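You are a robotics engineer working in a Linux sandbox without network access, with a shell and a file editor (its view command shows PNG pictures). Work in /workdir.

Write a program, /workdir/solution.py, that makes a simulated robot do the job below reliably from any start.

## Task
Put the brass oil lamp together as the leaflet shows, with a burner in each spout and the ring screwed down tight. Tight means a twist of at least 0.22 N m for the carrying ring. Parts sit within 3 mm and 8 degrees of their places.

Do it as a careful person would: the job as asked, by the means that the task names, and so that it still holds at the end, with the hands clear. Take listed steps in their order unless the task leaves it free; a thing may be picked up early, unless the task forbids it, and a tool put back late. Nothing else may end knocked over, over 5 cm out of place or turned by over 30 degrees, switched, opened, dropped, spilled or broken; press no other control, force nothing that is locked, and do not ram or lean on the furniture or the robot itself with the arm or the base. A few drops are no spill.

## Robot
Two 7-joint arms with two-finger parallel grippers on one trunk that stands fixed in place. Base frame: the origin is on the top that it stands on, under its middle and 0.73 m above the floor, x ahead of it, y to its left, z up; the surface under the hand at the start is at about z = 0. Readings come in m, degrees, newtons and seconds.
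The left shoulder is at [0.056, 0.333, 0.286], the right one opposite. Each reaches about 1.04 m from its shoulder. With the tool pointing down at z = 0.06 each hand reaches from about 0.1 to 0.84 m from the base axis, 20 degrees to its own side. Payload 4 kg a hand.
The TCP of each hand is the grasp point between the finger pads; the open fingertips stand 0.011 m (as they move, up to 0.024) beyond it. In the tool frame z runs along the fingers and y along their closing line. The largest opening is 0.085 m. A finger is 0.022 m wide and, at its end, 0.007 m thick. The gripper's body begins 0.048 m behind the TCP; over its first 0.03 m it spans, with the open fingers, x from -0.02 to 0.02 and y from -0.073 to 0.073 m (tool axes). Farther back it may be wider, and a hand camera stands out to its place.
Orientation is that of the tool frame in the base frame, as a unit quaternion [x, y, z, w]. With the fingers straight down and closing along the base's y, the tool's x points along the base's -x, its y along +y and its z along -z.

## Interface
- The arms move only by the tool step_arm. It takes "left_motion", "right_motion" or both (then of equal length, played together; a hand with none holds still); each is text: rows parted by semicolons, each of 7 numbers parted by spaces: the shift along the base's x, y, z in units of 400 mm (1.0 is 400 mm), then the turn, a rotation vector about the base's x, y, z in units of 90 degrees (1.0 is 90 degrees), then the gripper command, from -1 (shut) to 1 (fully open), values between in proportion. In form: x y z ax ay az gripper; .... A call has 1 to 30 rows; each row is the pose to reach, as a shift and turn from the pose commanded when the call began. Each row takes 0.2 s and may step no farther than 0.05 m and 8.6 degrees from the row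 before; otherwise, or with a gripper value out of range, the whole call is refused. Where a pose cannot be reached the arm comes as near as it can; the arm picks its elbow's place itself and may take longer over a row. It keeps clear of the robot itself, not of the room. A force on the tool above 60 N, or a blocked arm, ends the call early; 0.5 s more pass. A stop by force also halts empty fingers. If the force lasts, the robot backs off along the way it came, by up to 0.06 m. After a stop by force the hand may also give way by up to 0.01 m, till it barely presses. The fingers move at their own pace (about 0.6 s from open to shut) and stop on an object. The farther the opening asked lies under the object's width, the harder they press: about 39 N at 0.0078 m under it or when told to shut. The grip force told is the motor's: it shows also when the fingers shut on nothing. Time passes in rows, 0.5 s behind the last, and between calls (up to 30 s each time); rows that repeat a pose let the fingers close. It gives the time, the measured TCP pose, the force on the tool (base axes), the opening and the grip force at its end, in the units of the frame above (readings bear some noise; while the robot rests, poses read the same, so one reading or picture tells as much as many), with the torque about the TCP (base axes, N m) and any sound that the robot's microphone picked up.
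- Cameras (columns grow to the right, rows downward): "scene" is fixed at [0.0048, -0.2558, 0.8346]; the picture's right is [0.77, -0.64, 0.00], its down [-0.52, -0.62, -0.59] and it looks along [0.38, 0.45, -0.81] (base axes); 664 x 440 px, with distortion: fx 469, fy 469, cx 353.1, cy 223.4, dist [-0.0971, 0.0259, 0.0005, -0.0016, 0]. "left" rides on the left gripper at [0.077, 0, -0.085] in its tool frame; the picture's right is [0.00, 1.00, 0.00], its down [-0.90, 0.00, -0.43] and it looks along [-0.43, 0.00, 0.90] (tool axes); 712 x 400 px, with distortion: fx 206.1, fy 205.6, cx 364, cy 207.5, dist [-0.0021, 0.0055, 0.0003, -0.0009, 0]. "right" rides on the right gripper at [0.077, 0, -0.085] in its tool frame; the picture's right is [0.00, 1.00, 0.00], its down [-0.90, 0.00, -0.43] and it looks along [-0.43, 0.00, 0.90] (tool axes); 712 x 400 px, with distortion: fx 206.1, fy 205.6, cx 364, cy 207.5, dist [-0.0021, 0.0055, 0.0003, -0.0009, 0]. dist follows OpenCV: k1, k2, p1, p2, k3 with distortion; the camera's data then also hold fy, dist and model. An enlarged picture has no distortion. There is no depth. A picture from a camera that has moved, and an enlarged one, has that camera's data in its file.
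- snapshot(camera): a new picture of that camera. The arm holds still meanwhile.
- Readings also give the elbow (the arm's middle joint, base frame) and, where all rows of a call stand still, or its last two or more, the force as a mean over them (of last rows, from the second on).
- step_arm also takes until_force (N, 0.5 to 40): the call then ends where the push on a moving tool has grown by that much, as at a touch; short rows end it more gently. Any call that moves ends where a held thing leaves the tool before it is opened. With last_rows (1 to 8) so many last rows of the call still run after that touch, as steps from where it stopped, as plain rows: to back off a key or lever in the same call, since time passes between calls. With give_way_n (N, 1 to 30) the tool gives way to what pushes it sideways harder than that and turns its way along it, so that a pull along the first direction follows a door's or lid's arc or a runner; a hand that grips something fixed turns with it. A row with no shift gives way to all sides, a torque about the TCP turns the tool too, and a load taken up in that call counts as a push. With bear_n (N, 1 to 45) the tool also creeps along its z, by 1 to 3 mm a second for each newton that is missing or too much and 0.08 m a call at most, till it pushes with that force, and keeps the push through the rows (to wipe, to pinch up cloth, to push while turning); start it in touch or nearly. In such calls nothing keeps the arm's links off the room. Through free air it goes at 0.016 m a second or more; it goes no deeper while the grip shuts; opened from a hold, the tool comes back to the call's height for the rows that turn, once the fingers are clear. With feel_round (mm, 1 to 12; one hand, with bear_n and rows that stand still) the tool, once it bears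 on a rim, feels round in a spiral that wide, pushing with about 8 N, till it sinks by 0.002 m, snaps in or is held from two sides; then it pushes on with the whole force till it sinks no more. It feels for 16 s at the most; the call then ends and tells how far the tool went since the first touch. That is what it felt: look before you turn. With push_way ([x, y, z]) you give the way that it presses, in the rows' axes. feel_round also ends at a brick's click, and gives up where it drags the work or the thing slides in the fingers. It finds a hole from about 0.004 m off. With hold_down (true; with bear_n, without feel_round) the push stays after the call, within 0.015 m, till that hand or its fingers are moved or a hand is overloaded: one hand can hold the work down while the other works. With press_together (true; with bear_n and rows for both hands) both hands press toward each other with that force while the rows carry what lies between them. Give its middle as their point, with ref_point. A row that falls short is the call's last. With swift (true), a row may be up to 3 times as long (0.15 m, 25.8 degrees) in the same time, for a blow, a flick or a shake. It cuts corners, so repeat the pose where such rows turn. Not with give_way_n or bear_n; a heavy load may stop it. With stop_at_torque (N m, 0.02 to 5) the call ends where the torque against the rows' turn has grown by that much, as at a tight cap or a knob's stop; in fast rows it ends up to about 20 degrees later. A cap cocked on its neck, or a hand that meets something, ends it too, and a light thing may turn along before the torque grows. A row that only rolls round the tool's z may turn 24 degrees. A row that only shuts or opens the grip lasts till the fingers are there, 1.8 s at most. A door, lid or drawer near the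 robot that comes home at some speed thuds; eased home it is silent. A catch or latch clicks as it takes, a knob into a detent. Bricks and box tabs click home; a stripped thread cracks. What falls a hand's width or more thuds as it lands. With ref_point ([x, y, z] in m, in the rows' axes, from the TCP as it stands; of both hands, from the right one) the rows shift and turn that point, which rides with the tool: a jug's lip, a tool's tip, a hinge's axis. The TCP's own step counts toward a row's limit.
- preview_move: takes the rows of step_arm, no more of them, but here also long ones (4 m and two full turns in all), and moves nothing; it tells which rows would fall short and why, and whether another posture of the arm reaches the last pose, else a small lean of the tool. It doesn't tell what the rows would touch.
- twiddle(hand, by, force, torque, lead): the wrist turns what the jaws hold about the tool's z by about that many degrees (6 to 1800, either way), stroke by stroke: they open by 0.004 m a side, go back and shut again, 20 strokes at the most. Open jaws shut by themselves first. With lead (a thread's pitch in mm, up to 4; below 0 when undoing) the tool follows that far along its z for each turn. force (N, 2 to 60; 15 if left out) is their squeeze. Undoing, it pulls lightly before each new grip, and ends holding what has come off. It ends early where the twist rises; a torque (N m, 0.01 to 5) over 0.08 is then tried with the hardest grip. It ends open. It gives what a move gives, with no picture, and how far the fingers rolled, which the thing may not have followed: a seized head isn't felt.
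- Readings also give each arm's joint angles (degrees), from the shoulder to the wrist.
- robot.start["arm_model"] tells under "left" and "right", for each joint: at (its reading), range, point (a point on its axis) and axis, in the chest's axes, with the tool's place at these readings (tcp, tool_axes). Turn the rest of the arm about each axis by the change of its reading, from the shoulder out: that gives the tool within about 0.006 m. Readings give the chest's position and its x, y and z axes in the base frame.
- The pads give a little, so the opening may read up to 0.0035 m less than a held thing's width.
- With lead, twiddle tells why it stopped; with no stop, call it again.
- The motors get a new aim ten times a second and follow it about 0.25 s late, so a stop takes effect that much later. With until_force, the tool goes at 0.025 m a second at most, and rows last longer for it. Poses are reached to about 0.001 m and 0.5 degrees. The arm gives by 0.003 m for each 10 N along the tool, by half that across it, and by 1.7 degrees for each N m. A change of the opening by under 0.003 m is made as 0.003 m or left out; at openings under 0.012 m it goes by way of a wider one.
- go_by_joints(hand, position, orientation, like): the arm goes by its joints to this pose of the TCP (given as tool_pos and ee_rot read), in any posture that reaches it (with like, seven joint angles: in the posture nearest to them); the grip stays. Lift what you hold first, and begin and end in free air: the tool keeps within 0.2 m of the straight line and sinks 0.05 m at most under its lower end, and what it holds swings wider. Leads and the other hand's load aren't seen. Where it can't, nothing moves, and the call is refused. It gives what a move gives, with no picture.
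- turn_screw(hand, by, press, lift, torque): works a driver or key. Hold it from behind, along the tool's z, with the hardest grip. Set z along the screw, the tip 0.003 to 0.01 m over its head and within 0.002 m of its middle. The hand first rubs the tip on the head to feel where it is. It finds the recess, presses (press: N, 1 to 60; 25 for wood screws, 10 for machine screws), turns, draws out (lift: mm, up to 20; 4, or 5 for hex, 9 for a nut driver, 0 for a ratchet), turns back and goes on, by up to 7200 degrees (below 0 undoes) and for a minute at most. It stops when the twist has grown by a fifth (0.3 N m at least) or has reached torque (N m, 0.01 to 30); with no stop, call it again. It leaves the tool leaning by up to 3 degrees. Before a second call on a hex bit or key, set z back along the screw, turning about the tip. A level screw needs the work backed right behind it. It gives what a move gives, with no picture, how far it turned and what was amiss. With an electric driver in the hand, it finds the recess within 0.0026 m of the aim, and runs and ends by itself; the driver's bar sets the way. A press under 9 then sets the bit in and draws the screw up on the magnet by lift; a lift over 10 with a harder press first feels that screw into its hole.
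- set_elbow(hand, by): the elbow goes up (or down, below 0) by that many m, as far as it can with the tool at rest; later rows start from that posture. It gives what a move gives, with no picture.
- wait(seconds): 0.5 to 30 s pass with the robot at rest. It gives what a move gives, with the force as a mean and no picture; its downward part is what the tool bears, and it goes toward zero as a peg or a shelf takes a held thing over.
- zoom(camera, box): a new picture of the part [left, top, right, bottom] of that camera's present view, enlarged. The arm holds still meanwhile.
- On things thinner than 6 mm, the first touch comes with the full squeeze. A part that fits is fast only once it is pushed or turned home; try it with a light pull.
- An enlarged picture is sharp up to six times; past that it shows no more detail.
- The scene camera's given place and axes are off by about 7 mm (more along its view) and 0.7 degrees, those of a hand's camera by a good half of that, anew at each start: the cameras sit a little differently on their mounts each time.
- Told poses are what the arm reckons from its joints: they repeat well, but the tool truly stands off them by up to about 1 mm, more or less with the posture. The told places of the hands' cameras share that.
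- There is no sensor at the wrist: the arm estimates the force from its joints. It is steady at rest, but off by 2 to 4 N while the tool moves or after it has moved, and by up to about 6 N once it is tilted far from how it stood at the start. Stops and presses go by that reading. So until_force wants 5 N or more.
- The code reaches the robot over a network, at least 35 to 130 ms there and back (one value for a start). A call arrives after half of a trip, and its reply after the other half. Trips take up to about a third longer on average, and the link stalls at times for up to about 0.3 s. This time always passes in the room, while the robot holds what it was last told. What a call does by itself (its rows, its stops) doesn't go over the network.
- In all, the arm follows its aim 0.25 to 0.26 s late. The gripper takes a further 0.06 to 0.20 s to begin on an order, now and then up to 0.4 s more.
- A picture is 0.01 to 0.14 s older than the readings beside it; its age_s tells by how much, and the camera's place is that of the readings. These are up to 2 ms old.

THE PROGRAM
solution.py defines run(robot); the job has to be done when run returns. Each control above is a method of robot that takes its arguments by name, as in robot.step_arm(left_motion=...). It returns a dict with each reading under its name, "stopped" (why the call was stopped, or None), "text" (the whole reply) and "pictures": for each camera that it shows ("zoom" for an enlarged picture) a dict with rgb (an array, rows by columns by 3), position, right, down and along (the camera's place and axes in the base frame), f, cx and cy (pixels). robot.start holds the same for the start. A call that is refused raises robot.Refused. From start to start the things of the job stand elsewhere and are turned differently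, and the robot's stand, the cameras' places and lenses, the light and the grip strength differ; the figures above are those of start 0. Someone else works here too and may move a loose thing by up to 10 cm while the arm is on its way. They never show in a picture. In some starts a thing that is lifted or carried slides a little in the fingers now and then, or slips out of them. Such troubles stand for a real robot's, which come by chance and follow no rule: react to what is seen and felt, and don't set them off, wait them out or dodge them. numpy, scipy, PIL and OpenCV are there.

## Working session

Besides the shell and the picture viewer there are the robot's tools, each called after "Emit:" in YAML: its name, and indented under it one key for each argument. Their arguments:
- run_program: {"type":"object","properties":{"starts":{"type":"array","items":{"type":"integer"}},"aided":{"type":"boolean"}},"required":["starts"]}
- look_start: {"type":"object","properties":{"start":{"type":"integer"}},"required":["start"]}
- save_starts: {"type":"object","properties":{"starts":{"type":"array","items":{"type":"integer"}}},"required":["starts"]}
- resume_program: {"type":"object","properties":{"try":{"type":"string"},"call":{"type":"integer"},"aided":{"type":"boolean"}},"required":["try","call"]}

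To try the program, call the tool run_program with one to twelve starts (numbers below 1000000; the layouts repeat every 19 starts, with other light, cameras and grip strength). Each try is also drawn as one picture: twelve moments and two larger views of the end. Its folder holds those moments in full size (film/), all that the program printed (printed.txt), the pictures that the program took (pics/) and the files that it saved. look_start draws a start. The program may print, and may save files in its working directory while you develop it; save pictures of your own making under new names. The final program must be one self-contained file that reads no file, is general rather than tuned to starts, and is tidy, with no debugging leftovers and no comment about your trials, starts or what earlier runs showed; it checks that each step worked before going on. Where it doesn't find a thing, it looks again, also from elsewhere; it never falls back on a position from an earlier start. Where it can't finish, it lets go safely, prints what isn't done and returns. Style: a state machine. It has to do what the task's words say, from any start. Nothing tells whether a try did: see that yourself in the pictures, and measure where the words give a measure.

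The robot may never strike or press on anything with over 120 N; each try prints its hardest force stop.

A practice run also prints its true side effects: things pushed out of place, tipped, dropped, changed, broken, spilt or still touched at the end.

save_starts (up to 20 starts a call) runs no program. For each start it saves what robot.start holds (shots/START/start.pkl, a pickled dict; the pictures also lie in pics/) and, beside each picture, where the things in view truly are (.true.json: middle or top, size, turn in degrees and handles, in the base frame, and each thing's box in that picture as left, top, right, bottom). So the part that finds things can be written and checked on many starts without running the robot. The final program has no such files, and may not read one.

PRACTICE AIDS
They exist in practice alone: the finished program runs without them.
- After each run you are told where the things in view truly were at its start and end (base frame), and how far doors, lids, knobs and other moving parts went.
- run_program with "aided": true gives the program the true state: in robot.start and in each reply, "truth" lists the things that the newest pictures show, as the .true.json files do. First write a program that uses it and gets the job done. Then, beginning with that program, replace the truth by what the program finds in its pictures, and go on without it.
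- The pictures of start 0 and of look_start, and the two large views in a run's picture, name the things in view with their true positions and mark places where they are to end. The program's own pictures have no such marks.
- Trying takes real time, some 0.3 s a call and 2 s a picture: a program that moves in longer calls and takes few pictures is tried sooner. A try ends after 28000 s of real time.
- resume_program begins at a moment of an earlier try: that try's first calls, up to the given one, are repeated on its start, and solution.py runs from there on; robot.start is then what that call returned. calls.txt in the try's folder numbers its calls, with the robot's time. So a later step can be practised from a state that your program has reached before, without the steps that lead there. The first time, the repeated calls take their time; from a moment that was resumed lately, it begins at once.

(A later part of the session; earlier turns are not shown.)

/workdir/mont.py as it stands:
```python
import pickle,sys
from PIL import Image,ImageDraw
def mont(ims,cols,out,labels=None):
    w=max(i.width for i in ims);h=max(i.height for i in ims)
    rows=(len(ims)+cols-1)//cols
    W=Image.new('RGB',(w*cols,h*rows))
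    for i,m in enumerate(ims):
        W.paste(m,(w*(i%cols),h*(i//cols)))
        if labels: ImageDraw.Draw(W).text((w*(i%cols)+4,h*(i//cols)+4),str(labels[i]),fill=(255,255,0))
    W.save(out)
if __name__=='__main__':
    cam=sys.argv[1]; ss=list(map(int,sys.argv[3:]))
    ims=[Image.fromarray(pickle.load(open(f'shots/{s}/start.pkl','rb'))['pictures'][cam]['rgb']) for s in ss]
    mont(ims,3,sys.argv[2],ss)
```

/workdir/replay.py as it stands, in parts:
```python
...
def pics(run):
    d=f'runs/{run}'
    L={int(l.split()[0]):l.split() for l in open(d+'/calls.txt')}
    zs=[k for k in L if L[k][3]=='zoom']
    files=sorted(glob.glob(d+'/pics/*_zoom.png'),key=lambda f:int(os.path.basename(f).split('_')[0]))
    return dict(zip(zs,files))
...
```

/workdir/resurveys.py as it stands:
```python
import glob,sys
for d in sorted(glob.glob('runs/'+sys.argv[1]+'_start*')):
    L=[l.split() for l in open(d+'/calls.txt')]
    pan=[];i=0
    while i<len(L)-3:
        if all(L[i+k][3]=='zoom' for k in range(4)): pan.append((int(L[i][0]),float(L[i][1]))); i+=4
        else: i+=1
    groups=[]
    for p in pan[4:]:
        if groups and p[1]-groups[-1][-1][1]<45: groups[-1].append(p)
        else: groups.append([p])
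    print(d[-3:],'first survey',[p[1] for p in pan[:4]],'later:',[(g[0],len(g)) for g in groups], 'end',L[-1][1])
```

Emit:
run_program:
  starts: [128,129,130,131,132,133]

```text
start 128: the program ran to its end; ended at 1148 s after 603 calls; force stops 0; side effects: none; picture: runs/059_start128/film.png
truly, at the start (base frame, m): lamp foot middle [0.318, -0.09, 0.111], turned 108.0 degrees; lamp font middle [0.25, 0.15, 0.039], turned -118.0 degrees; wick burner middle [0.235, -0.258, 0.023], turned -90.0 degrees; wick burner middle [0.179, -0.308, 0.017], turned 28.0 degrees; wick burner middle [0.29, -0.258, 0.023], turned -90.0 degrees; wick burner middle [0.29, -0.31, 0.023], turned -90.0 degrees; font dome middle [0.436, 0.21, 0.028], turned 175.0 degrees; shade holder middle [0.395, -0.31, 0.04], turned -90.0 degrees; carrying ring middle [0.269, -0.418, 0.012], turned -130.0 degrees; lamp leaflet middle [0.556, -0.1, 0.133], turned -90.0 degrees; burner board middle [0.335, -0.31, 0.013], turned -90.0 degrees; pegged board middle [0.335, 0.11, 0.013], turned -90.0 degrees
truly, at the end (base frame, m): lamp foot middle [0.318, -0.089, 0.111], turned 108.0 degrees; lamp font middle [0.318, -0.089, 0.123], turned -83.0 degrees; wick burner middle [0.383, -0.081, 0.141], turned -148.0 degrees; wick burner middle [0.309, -0.023, 0.141], turned 17.0 degrees; wick burner middle [0.326, -0.155, 0.141], turned -103.0 degrees; wick burner middle [0.252, -0.098, 0.141], turned 0.0 degrees; font dome middle [0.319, -0.09, 0.166], turned 62.0 degrees; shade holder middle [0.318, -0.089, 0.21], turned 7.0 degrees; carrying ring middle [0.318, -0.089, 0.241], turned -18.0 degrees

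start 129: the program ran to its end; ended at 1038 s after 543 calls; force stops 0; side effects: none; picture: runs/059_start129/film.png
truly, at the start (base frame, m): lamp foot middle [0.392, -0.122, 0.111], turned 9.0 degrees; lamp font middle [0.301, 0.109, 0.039], turned -160.0 degrees; wick burner middle [0.285, -0.308, 0.023], turned -90.0 degrees; wick burner middle [0.247, -0.383, 0.017], turned -140.0 degrees; wick burner middle [0.371, -0.238, 0.008], turned 177.0 degrees; wick burner middle [0.297, -0.502, 0.017], turned -26.0 degrees; font dome middle [0.447, 0.2, 0.016], turned 36.0 degrees; shade holder middle [0.435, -0.456, 0.031], turned 38.0 degrees; carrying ring middle [0.345, -0.353, 0.024], turned -156.0 degrees; lamp leaflet middle [0.606, -0.15, 0.133], turned -90.0 degrees; pegged board middle [0.385, 0.06, 0.013], turned -90.0 degrees; burner board middle [0.385, -0.36, 0.013], turned -90.0 degrees
truly, at the end (base frame, m): lamp foot middle [0.392, -0.122, 0.111], turned 8.0 degrees; lamp font middle [0.393, -0.122, 0.123], turned 143.0 degrees; wick burner middle [0.432, -0.069, 0.141], turned -98.0 degrees; wick burner middle [0.34, -0.082, 0.141], turned -5.0 degrees; wick burner middle [0.445, -0.161, 0.141], turned 162.0 degrees; wick burner middle [0.353, -0.174, 0.141], turned 87.0 degrees; font dome middle [0.393, -0.122, 0.166], turned 86.0 degrees; shade holder middle [0.392, -0.122, 0.21], turned 143.0 degrees; carrying ring middle [0.392, -0.122, 0.241], turned -33.0 degrees

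start 130: the program ran to its end; ended at 1131 s after 566 calls; force stops 0; side effects: none; picture: runs/059_start130/film.png
truly, at the start (base frame, m): lamp foot middle [0.329, -0.112, 0.111], turned 14.0 degrees; lamp font middle [0.241, 0.092, 0.039], turned -139.0 degrees; wick burner middle [0.33, -0.22, 0.017], turned 129.0 degrees; wick burner middle [0.152, -0.261, 0.017], turned -28.0 degrees; wick burner middle [0.29, -0.258, 0.023], turned -90.0 degrees; wick burner middle [0.287, -0.469, 0.017], turned 66.0 degrees; font dome middle [0.4, 0.141, 0.036], turned 52.0 degrees; shade holder middle [0.371, -0.329, 0.04], turned 51.0 degrees; carrying ring middle [0.265, -0.36, 0.047], turned 0.0 degrees; lamp leaflet middle [0.556, -0.1, 0.133], turned -90.0 degrees; burner board middle [0.335, -0.31, 0.013], turned -90.0 degrees; pegged board middle [0.335, 0.11, 0.013], turned -90.0 degrees
truly, at the end (base frame, m): lamp foot middle [0.329, -0.111, 0.111], turned 14.0 degrees; lamp font middle [0.328, -0.111, 0.123], turned -91.0 degrees; wick burner middle [0.328, -0.178, 0.141], turned 145.0 degrees; wick burner middle [0.394, -0.112, 0.141], turned 9.0 degrees; wick burner middle [0.262, -0.11, 0.141], turned 69.0 degrees; wick burner middle [0.329, -0.045, 0.141], turned -175.0 degrees; font dome middle [0.329, -0.111, 0.166], turned 6.0 degrees; shade holder middle [0.329, -0.111, 0.21], turned 89.0 degrees; carrying ring middle [0.329, -0.111, 0.241], turned 162.0 degrees

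start 131: the program ran to its end; ended at 1293 s after 667 calls; force stops 0; side effects: none; picture: runs/059_start131/film.png
truly, at the start (base frame, m): lamp foot middle [0.392, -0.071, 0.111], turned 17.0 degrees; lamp font middle [0.334, 0.188, 0.039], turned -88.0 degrees; wick burner middle [0.216, -0.193, 0.008], turned 90.0 degrees; wick burner middle [0.198, -0.314, 0.017], turned 152.0 degrees; wick burner middle [0.341, -0.211, 0.023], turned -89.0 degrees; wick burner middle [0.35, -0.363, 0.017], turned -149.0 degrees; font dome middle [0.486, 0.224, 0.036], turned -22.0 degrees; shade holder middle [0.409, -0.365, 0.031], turned 82.0 degrees; carrying ring middle [0.298, -0.367, 0.008], turned -84.0 degrees; lamp leaflet middle [0.604, -0.048, 0.133], turned -89.0 degrees; burner board middle [0.386, -0.262, 0.013], turned -89.0 degrees; pegged board middle [0.378, 0.158, 0.013], turned -89.0 degrees
truly, at the end (base frame, m): lamp foot middle [0.393, -0.07, 0.111], turned 16.0 degrees; lamp font middle [0.393, -0.07, 0.123], turned -68.0 degrees; wick burner middle [0.454, -0.046, 0.141], turned 118.0 degrees; wick burner middle [0.369, -0.009, 0.141], turned -4.0 degrees; wick burner middle [0.331, -0.095, 0.141], turned -85.0 degrees; wick burner middle [0.417, -0.131, 0.141], turned -116.0 degrees; font dome middle [0.394, -0.07, 0.166], turned -51.0 degrees; shade holder middle [0.393, -0.071, 0.21], turned 111.0 degrees; carrying ring middle [0.393, -0.07, 0.241], turned 148.0 degrees

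start 132: the program ran to its end; ended at 1330 s after 690 calls; force stops 0; side effects: none; picture: runs/059_start132/film.png
truly, at the start (base frame, m): lamp foot middle [0.296, -0.132, 0.111], turned 100.0 degrees; lamp font middle [0.246, 0.105, 0.039], turned -53.0 degrees; wick burner middle [0.235, -0.258, 0.023], turned -90.0 degrees; wick burner middle [0.124, -0.28, 0.017], turned -157.0 degrees; wick burner middle [0.29, -0.258, 0.023], turned -90.0 degrees; wick burner middle [0.279, -0.461, 0.017], turned -106.0 degrees; font dome middle [0.43, 0.184, 0.036], turned -112.0 degrees; shade holder middle [0.344, -0.375, 0.04], turned -176.0 degrees; carrying ring middle [0.291, -0.307, 0.024], turned -172.0 degrees; lamp leaflet middle [0.556, -0.1, 0.133], turned -90.0 degrees; burner board middle [0.335, -0.31, 0.013], turned -90.0 degrees; pegged board middle [0.335, 0.11, 0.013], turned -90.0 degrees
truly, at the end (base frame, m): lamp foot middle [0.297, -0.131, 0.111], turned 99.0 degrees; lamp font middle [0.297, -0.131, 0.123], turned -128.0 degrees; wick burner middle [0.339, -0.079, 0.141], turned -53.0 degrees; wick burner middle [0.257, -0.183, 0.141], turned -23.0 degrees; wick burner middle [0.246, -0.09, 0.141], turned -22.0 degrees; wick burner middle [0.349, -0.171, 0.141], turned -23.0 degrees; font dome middle [0.297, -0.131, 0.166], turned -120.0 degrees; shade holder middle [0.297, -0.132, 0.21], turned -128.0 degrees; carrying ring middle [0.297, -0.131, 0.241], turned -26.0 degrees

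start 133: the program ran to its end; ended at 1116 s after 622 calls; force stops 0; side effects: none; picture: runs/059_start133/film.png
truly, at the start (base frame, m): lamp foot middle [0.395, 0.141, 0.111], turned -68.0 degrees; lamp font middle [0.315, 0.383, 0.039], turned -50.0 degrees; wick burner middle [0.387, 0.028, 0.017], turned -94.0 degrees; wick burner middle [0.167, -0.033, 0.017], turned 49.0 degrees; wick burner middle [0.34, -0.008, 0.023], turned -90.0 degrees; wick burner middle [0.34, -0.06, 0.023], turned -90.0 degrees; font dome middle [0.503, 0.41, 0.036], turned 105.0 degrees; shade holder middle [0.395, -0.09, 0.04], turned 93.0 degrees; carrying ring middle [0.301, -0.157, 0.013], turned 84.0 degrees; lamp leaflet middle [0.606, 0.15, 0.133], turned -90.0 degrees; burner board middle [0.385, -0.06, 0.013], turned -90.0 degrees; pegged board middle [0.385, 0.36, 0.013], turned -90.0 degrees
truly, at the end (base frame, m): lamp foot middle [0.396, 0.142, 0.111], turned -69.0 degrees; lamp font middle [0.396, 0.142, 0.123], turned -150.0 degrees; wick burner middle [0.363, 0.2, 0.141], turned -70.0 degrees; wick burner middle [0.454, 0.175, 0.141], turned 102.0 degrees; wick burner middle [0.339, 0.109, 0.141], turned -67.0 degrees; wick burner middle [0.428, 0.085, 0.141], turned -53.0 degrees; font dome middle [0.396, 0.142, 0.166], turned 50.0 degrees; shade holder middle [0.396, 0.142, 0.21], turned -151.0 degrees; carrying ring middle [0.396, 0.142, 0.241], turned -22.0 degrees
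```

```bash
cd /workdir && export PYTHONPATH=$PYTHONPATH:/workdir; md5sum solution.py final_3.py runs/058_start122/solution.py runs/059_start133/solution.py; ls runs | tail -4; python3 resurveys.py 058; python3 resurveys.py 059; echo "printed:"; cat runs/058_start*/printed.txt runs/059_start*/printed.txt | head; cat before.py
```

```text
0d53862903da4dc29bf7af22b20ad724  solution.py
0d53862903da4dc29bf7af22b20ad724  final_3.py
0d53862903da4dc29bf7af22b20ad724  runs/058_start122/solution.py
0d53862903da4dc29bf7af22b20ad724  runs/059_start133/solution.py
059_start130
059_start131
059_start132
059_start133
122 first survey [19.6, 22.5, 66.5, 69.3] later: [] end 1170.8
123 first survey [24.6, 27.4, 68.3, 70.9] later: [] end 1122.4
124 first survey [20.9, 23.8, 67.7, 70.5] later: [((333, 642.4), 4)] end 1259.8
125 first survey [20.3, 22.8, 60.0, 62.5] later: [] end 1136.2
126 first survey [22.0, 24.8, 62.3, 65.1] later: [] end 1084.4
127 first survey [22.2, 25.3, 56.1, 59.0] later: [] end 995.7
128 first survey [18.8, 21.4, 57.8, 60.3] later: [] end 1147.8
129 first survey [19.6, 22.5, 61.0, 63.9] later: [] end 1038.0
130 first survey [19.9, 22.9, 67.6, 70.5] later: [] end 1131.1
131 first survey [20.8, 23.4, 60.6, 63.1] later: [((289, 568.2), 4), ((441, 867.8), 4)] end 1293.3
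132 first survey [21.7, 24.3, 60.3, 62.9] later: [((254, 516.7), 4), ((594, 1178.7), 4)] end 1330.0
133 first survey [23.0, 25.8, 55.6, 58.2] later: [((352, 605.5), 4)] end 1116.0
printed:
import glob,sys,os
from PIL import Image
from mont import mont
ev=[(103,310),(106,339),(107,405),(109,295),(109,348),(110,273),(110,313),(111,411),(111,461),(112,188),(113,537)]
def rows(evs,out,n=5):
    ims,labs=[],[]
    for s,c in evs:
        d=glob.glob(f'runs/05[12]_start{s}')[0]
        L={int(l.split()[0]):l.split() for l in open(d+'/calls.txt')}
        zs=[k for k in L if L[k][3]=='zoom']
        files=sorted(glob.glob(d+'/pics/*_zoom.png'),key=lambda f:int(os.path.basename(f).split('_')[0]))
        assert len(zs)==len(files),(len(zs),len(files))
        i=zs.index(c)
        for k in range(i-n,i):
            ims.append(Image.open(files[k]).convert('RGB').resize((356,200))); labs.append(f'{s} call {zs[k]} t={L[zs[k]][1]}')
        print(s,c,' '.join(f"{L[k][1]}{'z' if L[k][3]=='zoom' else '' if L[k][3]=='step_arm' else 'J'}" for k in range(zs[i-n],c+1) if k in L))
    mont(ims,n,out,labs)
rows(ev[:6],'/tmp/b1.png'); rows(ev[6:],'/tmp/b2.png')
```

```bash
cd /workdir && export PYTHONPATH=$PYTHONPATH:/workdir && sed -e 's/^ev=.*/ev=[(124,333),(131,289),(131,441),(132,254),(132,594),(133,352)]/' -e 's/05\[12\]/05[89]/' -e '$d' before.py > before2.py && echo "rows(ev,'/tmp/b1.png')" >> before2.py && python3 before2.py
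```

```text
124 333 610.2z 613.2 613.3z 616.1 619.7 619.8z 621.7 621.8z 623.5 625.3 626.7 629.1 629.2z 630.9 632.1 634.7 636.8 638.0 642.3 642.4z
131 289 526.9z 533.9 538.1 538.2z 541.1 541.2z 544.3 549.0 549.0z 551.0 551.0z 552.6 554.4 555.7 558.1 559.3 561.8 564.1 565.1 568.1 568.2z
131 441 801.1z 804.4 804.4z 807.4 808.7 810.1 811.6 812.9 815.5 817.8 817.9z 820.0 820.1z 836.0 838.7 854.5J 857.3 857.3z 860.0 862.2 863.1 867.8 867.8z
132 254 466.6z 466.7z 469.7 469.8z 471.5 471.6z 473.1 474.8 476.2 478.6 478.6z 482.7 488.0 493.0 494.2 496.8 499.3 502.1 503.2 515.2J 516.6 516.7z
132 594 958.3z 960.0 963.6 965.0 966.4 967.7 969.1 971.2 972.2 973.2 974.1 977.1 980.2 982.2 983.0 984.3 985.9 992.1 994.2 1000.2 1001.0 1002.3 1003.9 1009.7 1011.5 1017.4 1018.2 1019.5 1020.9 1026.7 1028.7 1034.6 1035.4 1036.8 1038.8 1044.6 1046.8 1052.7 1053.5 1054.9 1056.6 1063.6 1065.6 1071.5 1072.3 1073.7 1075.2 1081.0 1082.8 1088.7 1089.5 1090.9 1092.6 1098.4 1100.8 1106.8 1107.5 1108.9 1110.7 1112.4 1114.4 1115.2 1116.5 1118.1 1120.3 1121.2 1122.2 1123.2 1124.1 1125.1 1126.0 1127.0 1128.0 1128.9 1129.9 1130.9 1131.8 1132.8 1133.8 1134.7 1135.7 1136.6 1137.6 1138.6 1139.5 1140.5 1141.5 1142.5 1143.5 1144.5 1145.4 1146.4 1148.2 1150.7 1154.6 1154.7z 1158.7 1158.7z 1164.5 1164.5z 1165.9 1166.0z 1170.5 1172.2 1173.4 1178.6 1178.7z
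133 352 577.2z 580.3 582.8 582.8z 584.4 584.5z 586.5 586.5z 588.2 590.0 591.3 593.7 593.8z 595.6 596.9 599.5 601.7 602.7 605.4 605.5z
```

View /tmp/b1.png

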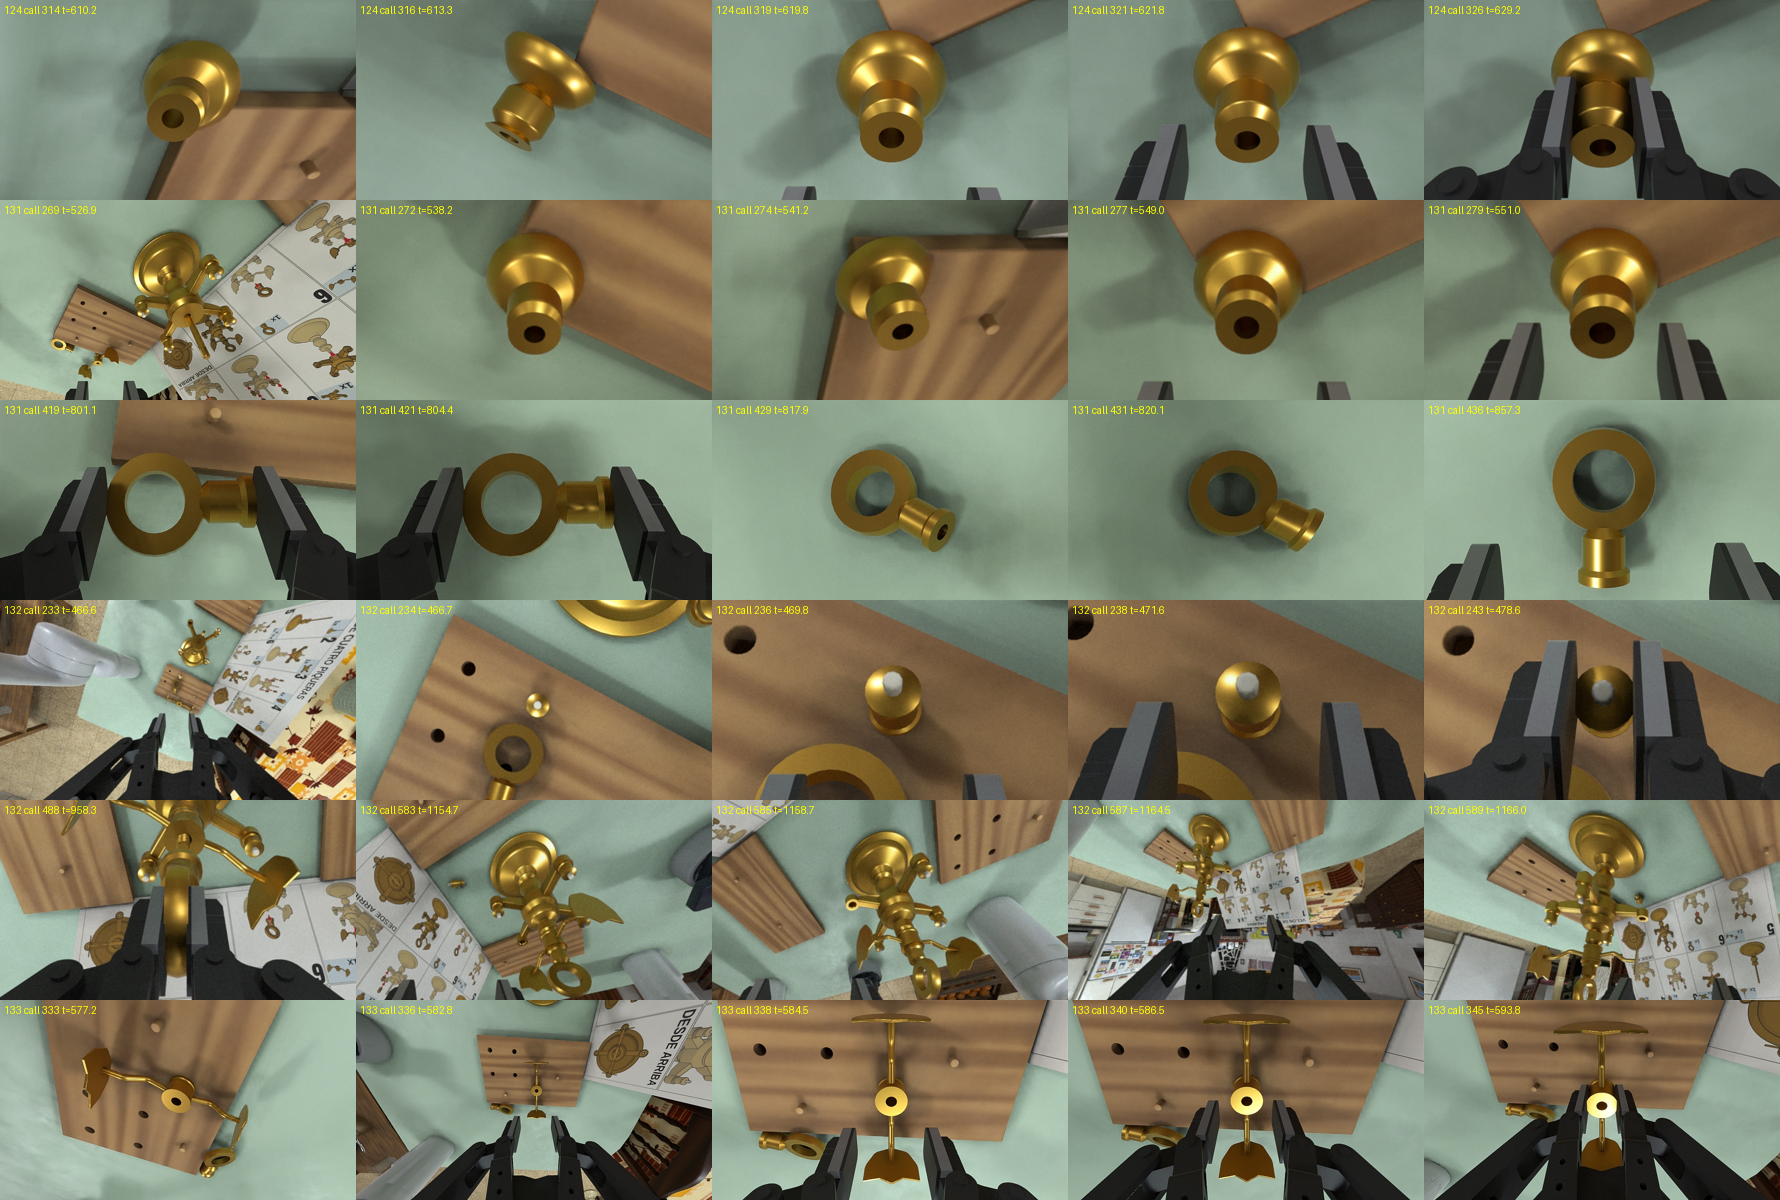

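```bash
cd /workdir && export PYTHONPATH=$PYTHONPATH:/workdir && ls runs/059_start132/film && python3 - <<'EOF'
import glob,os
from PIL import Image
from mont import mont
from replay import pics
ims,labs=[],[]
for s,c in [(124,333),(131,289),(131,441),(132,254),(133,352)]:
    run=os.path.basename(glob.glob(f'runs/05[89]_start{s}')[0]); P=pics(run); ks=sorted(P); i=ks.index(c)
    for k in ks[i+20:i+28]:
        ims.append(Image.open(P[k]).convert('RGB').resize((222,125))); labs.append(f'{s} {k}')
mont(ims,8,'/tmp/b2.png',labs)
fs=sorted(glob.glob('runs/059_start132/film/*.png'))[-4:]
mont([Image.open(f).convert('RGB') for f in fs],2,'/tmp/a.png',[os.path.basename(f) for f in fs])
EOF
```

```text
00_0s.png
01_47s.png
02_104s.png
03_154s.png
04_223s.png
05_317s.png
06_444s.png
07_618s.png
08_853s.png
09_1000s.png
10_1171s.png
11_1330s.png
```

View /tmp/b2.png

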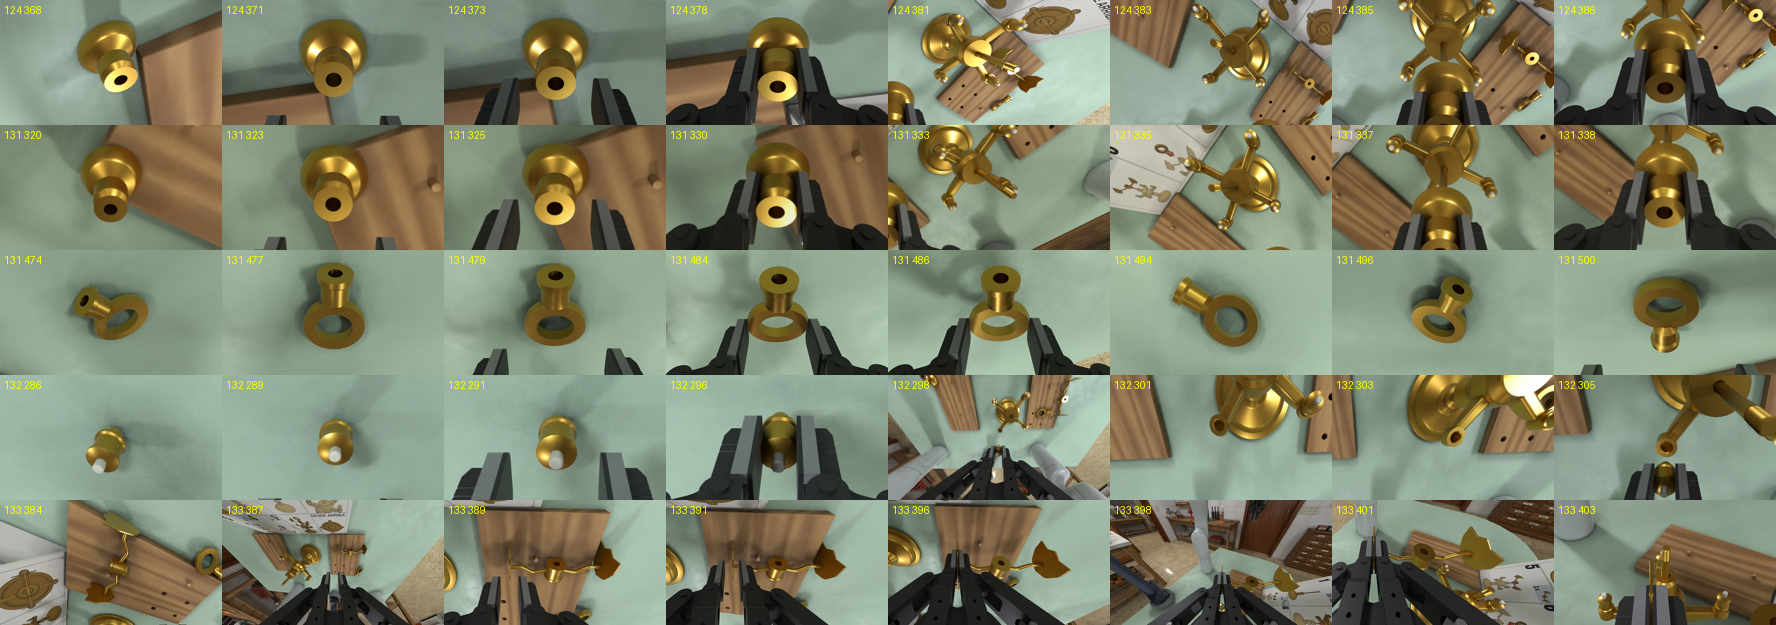

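View /tmp/a.png

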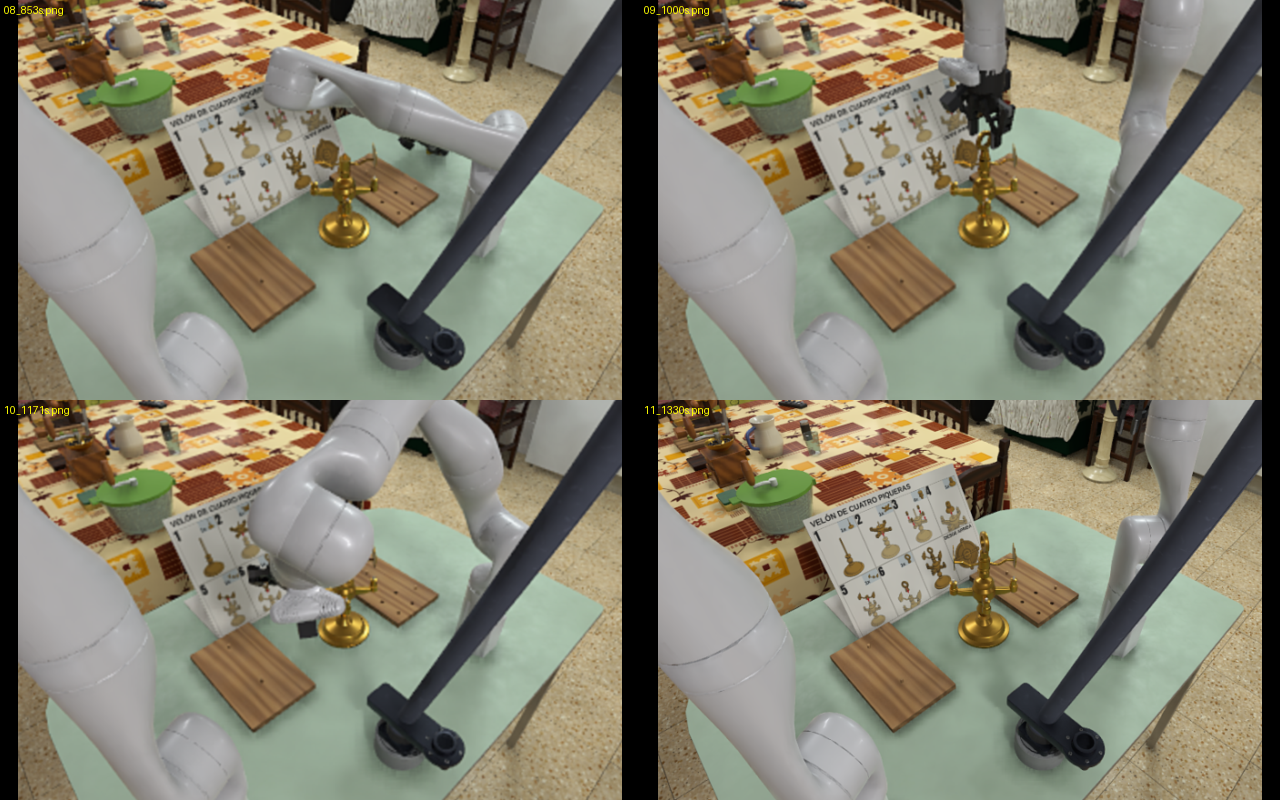

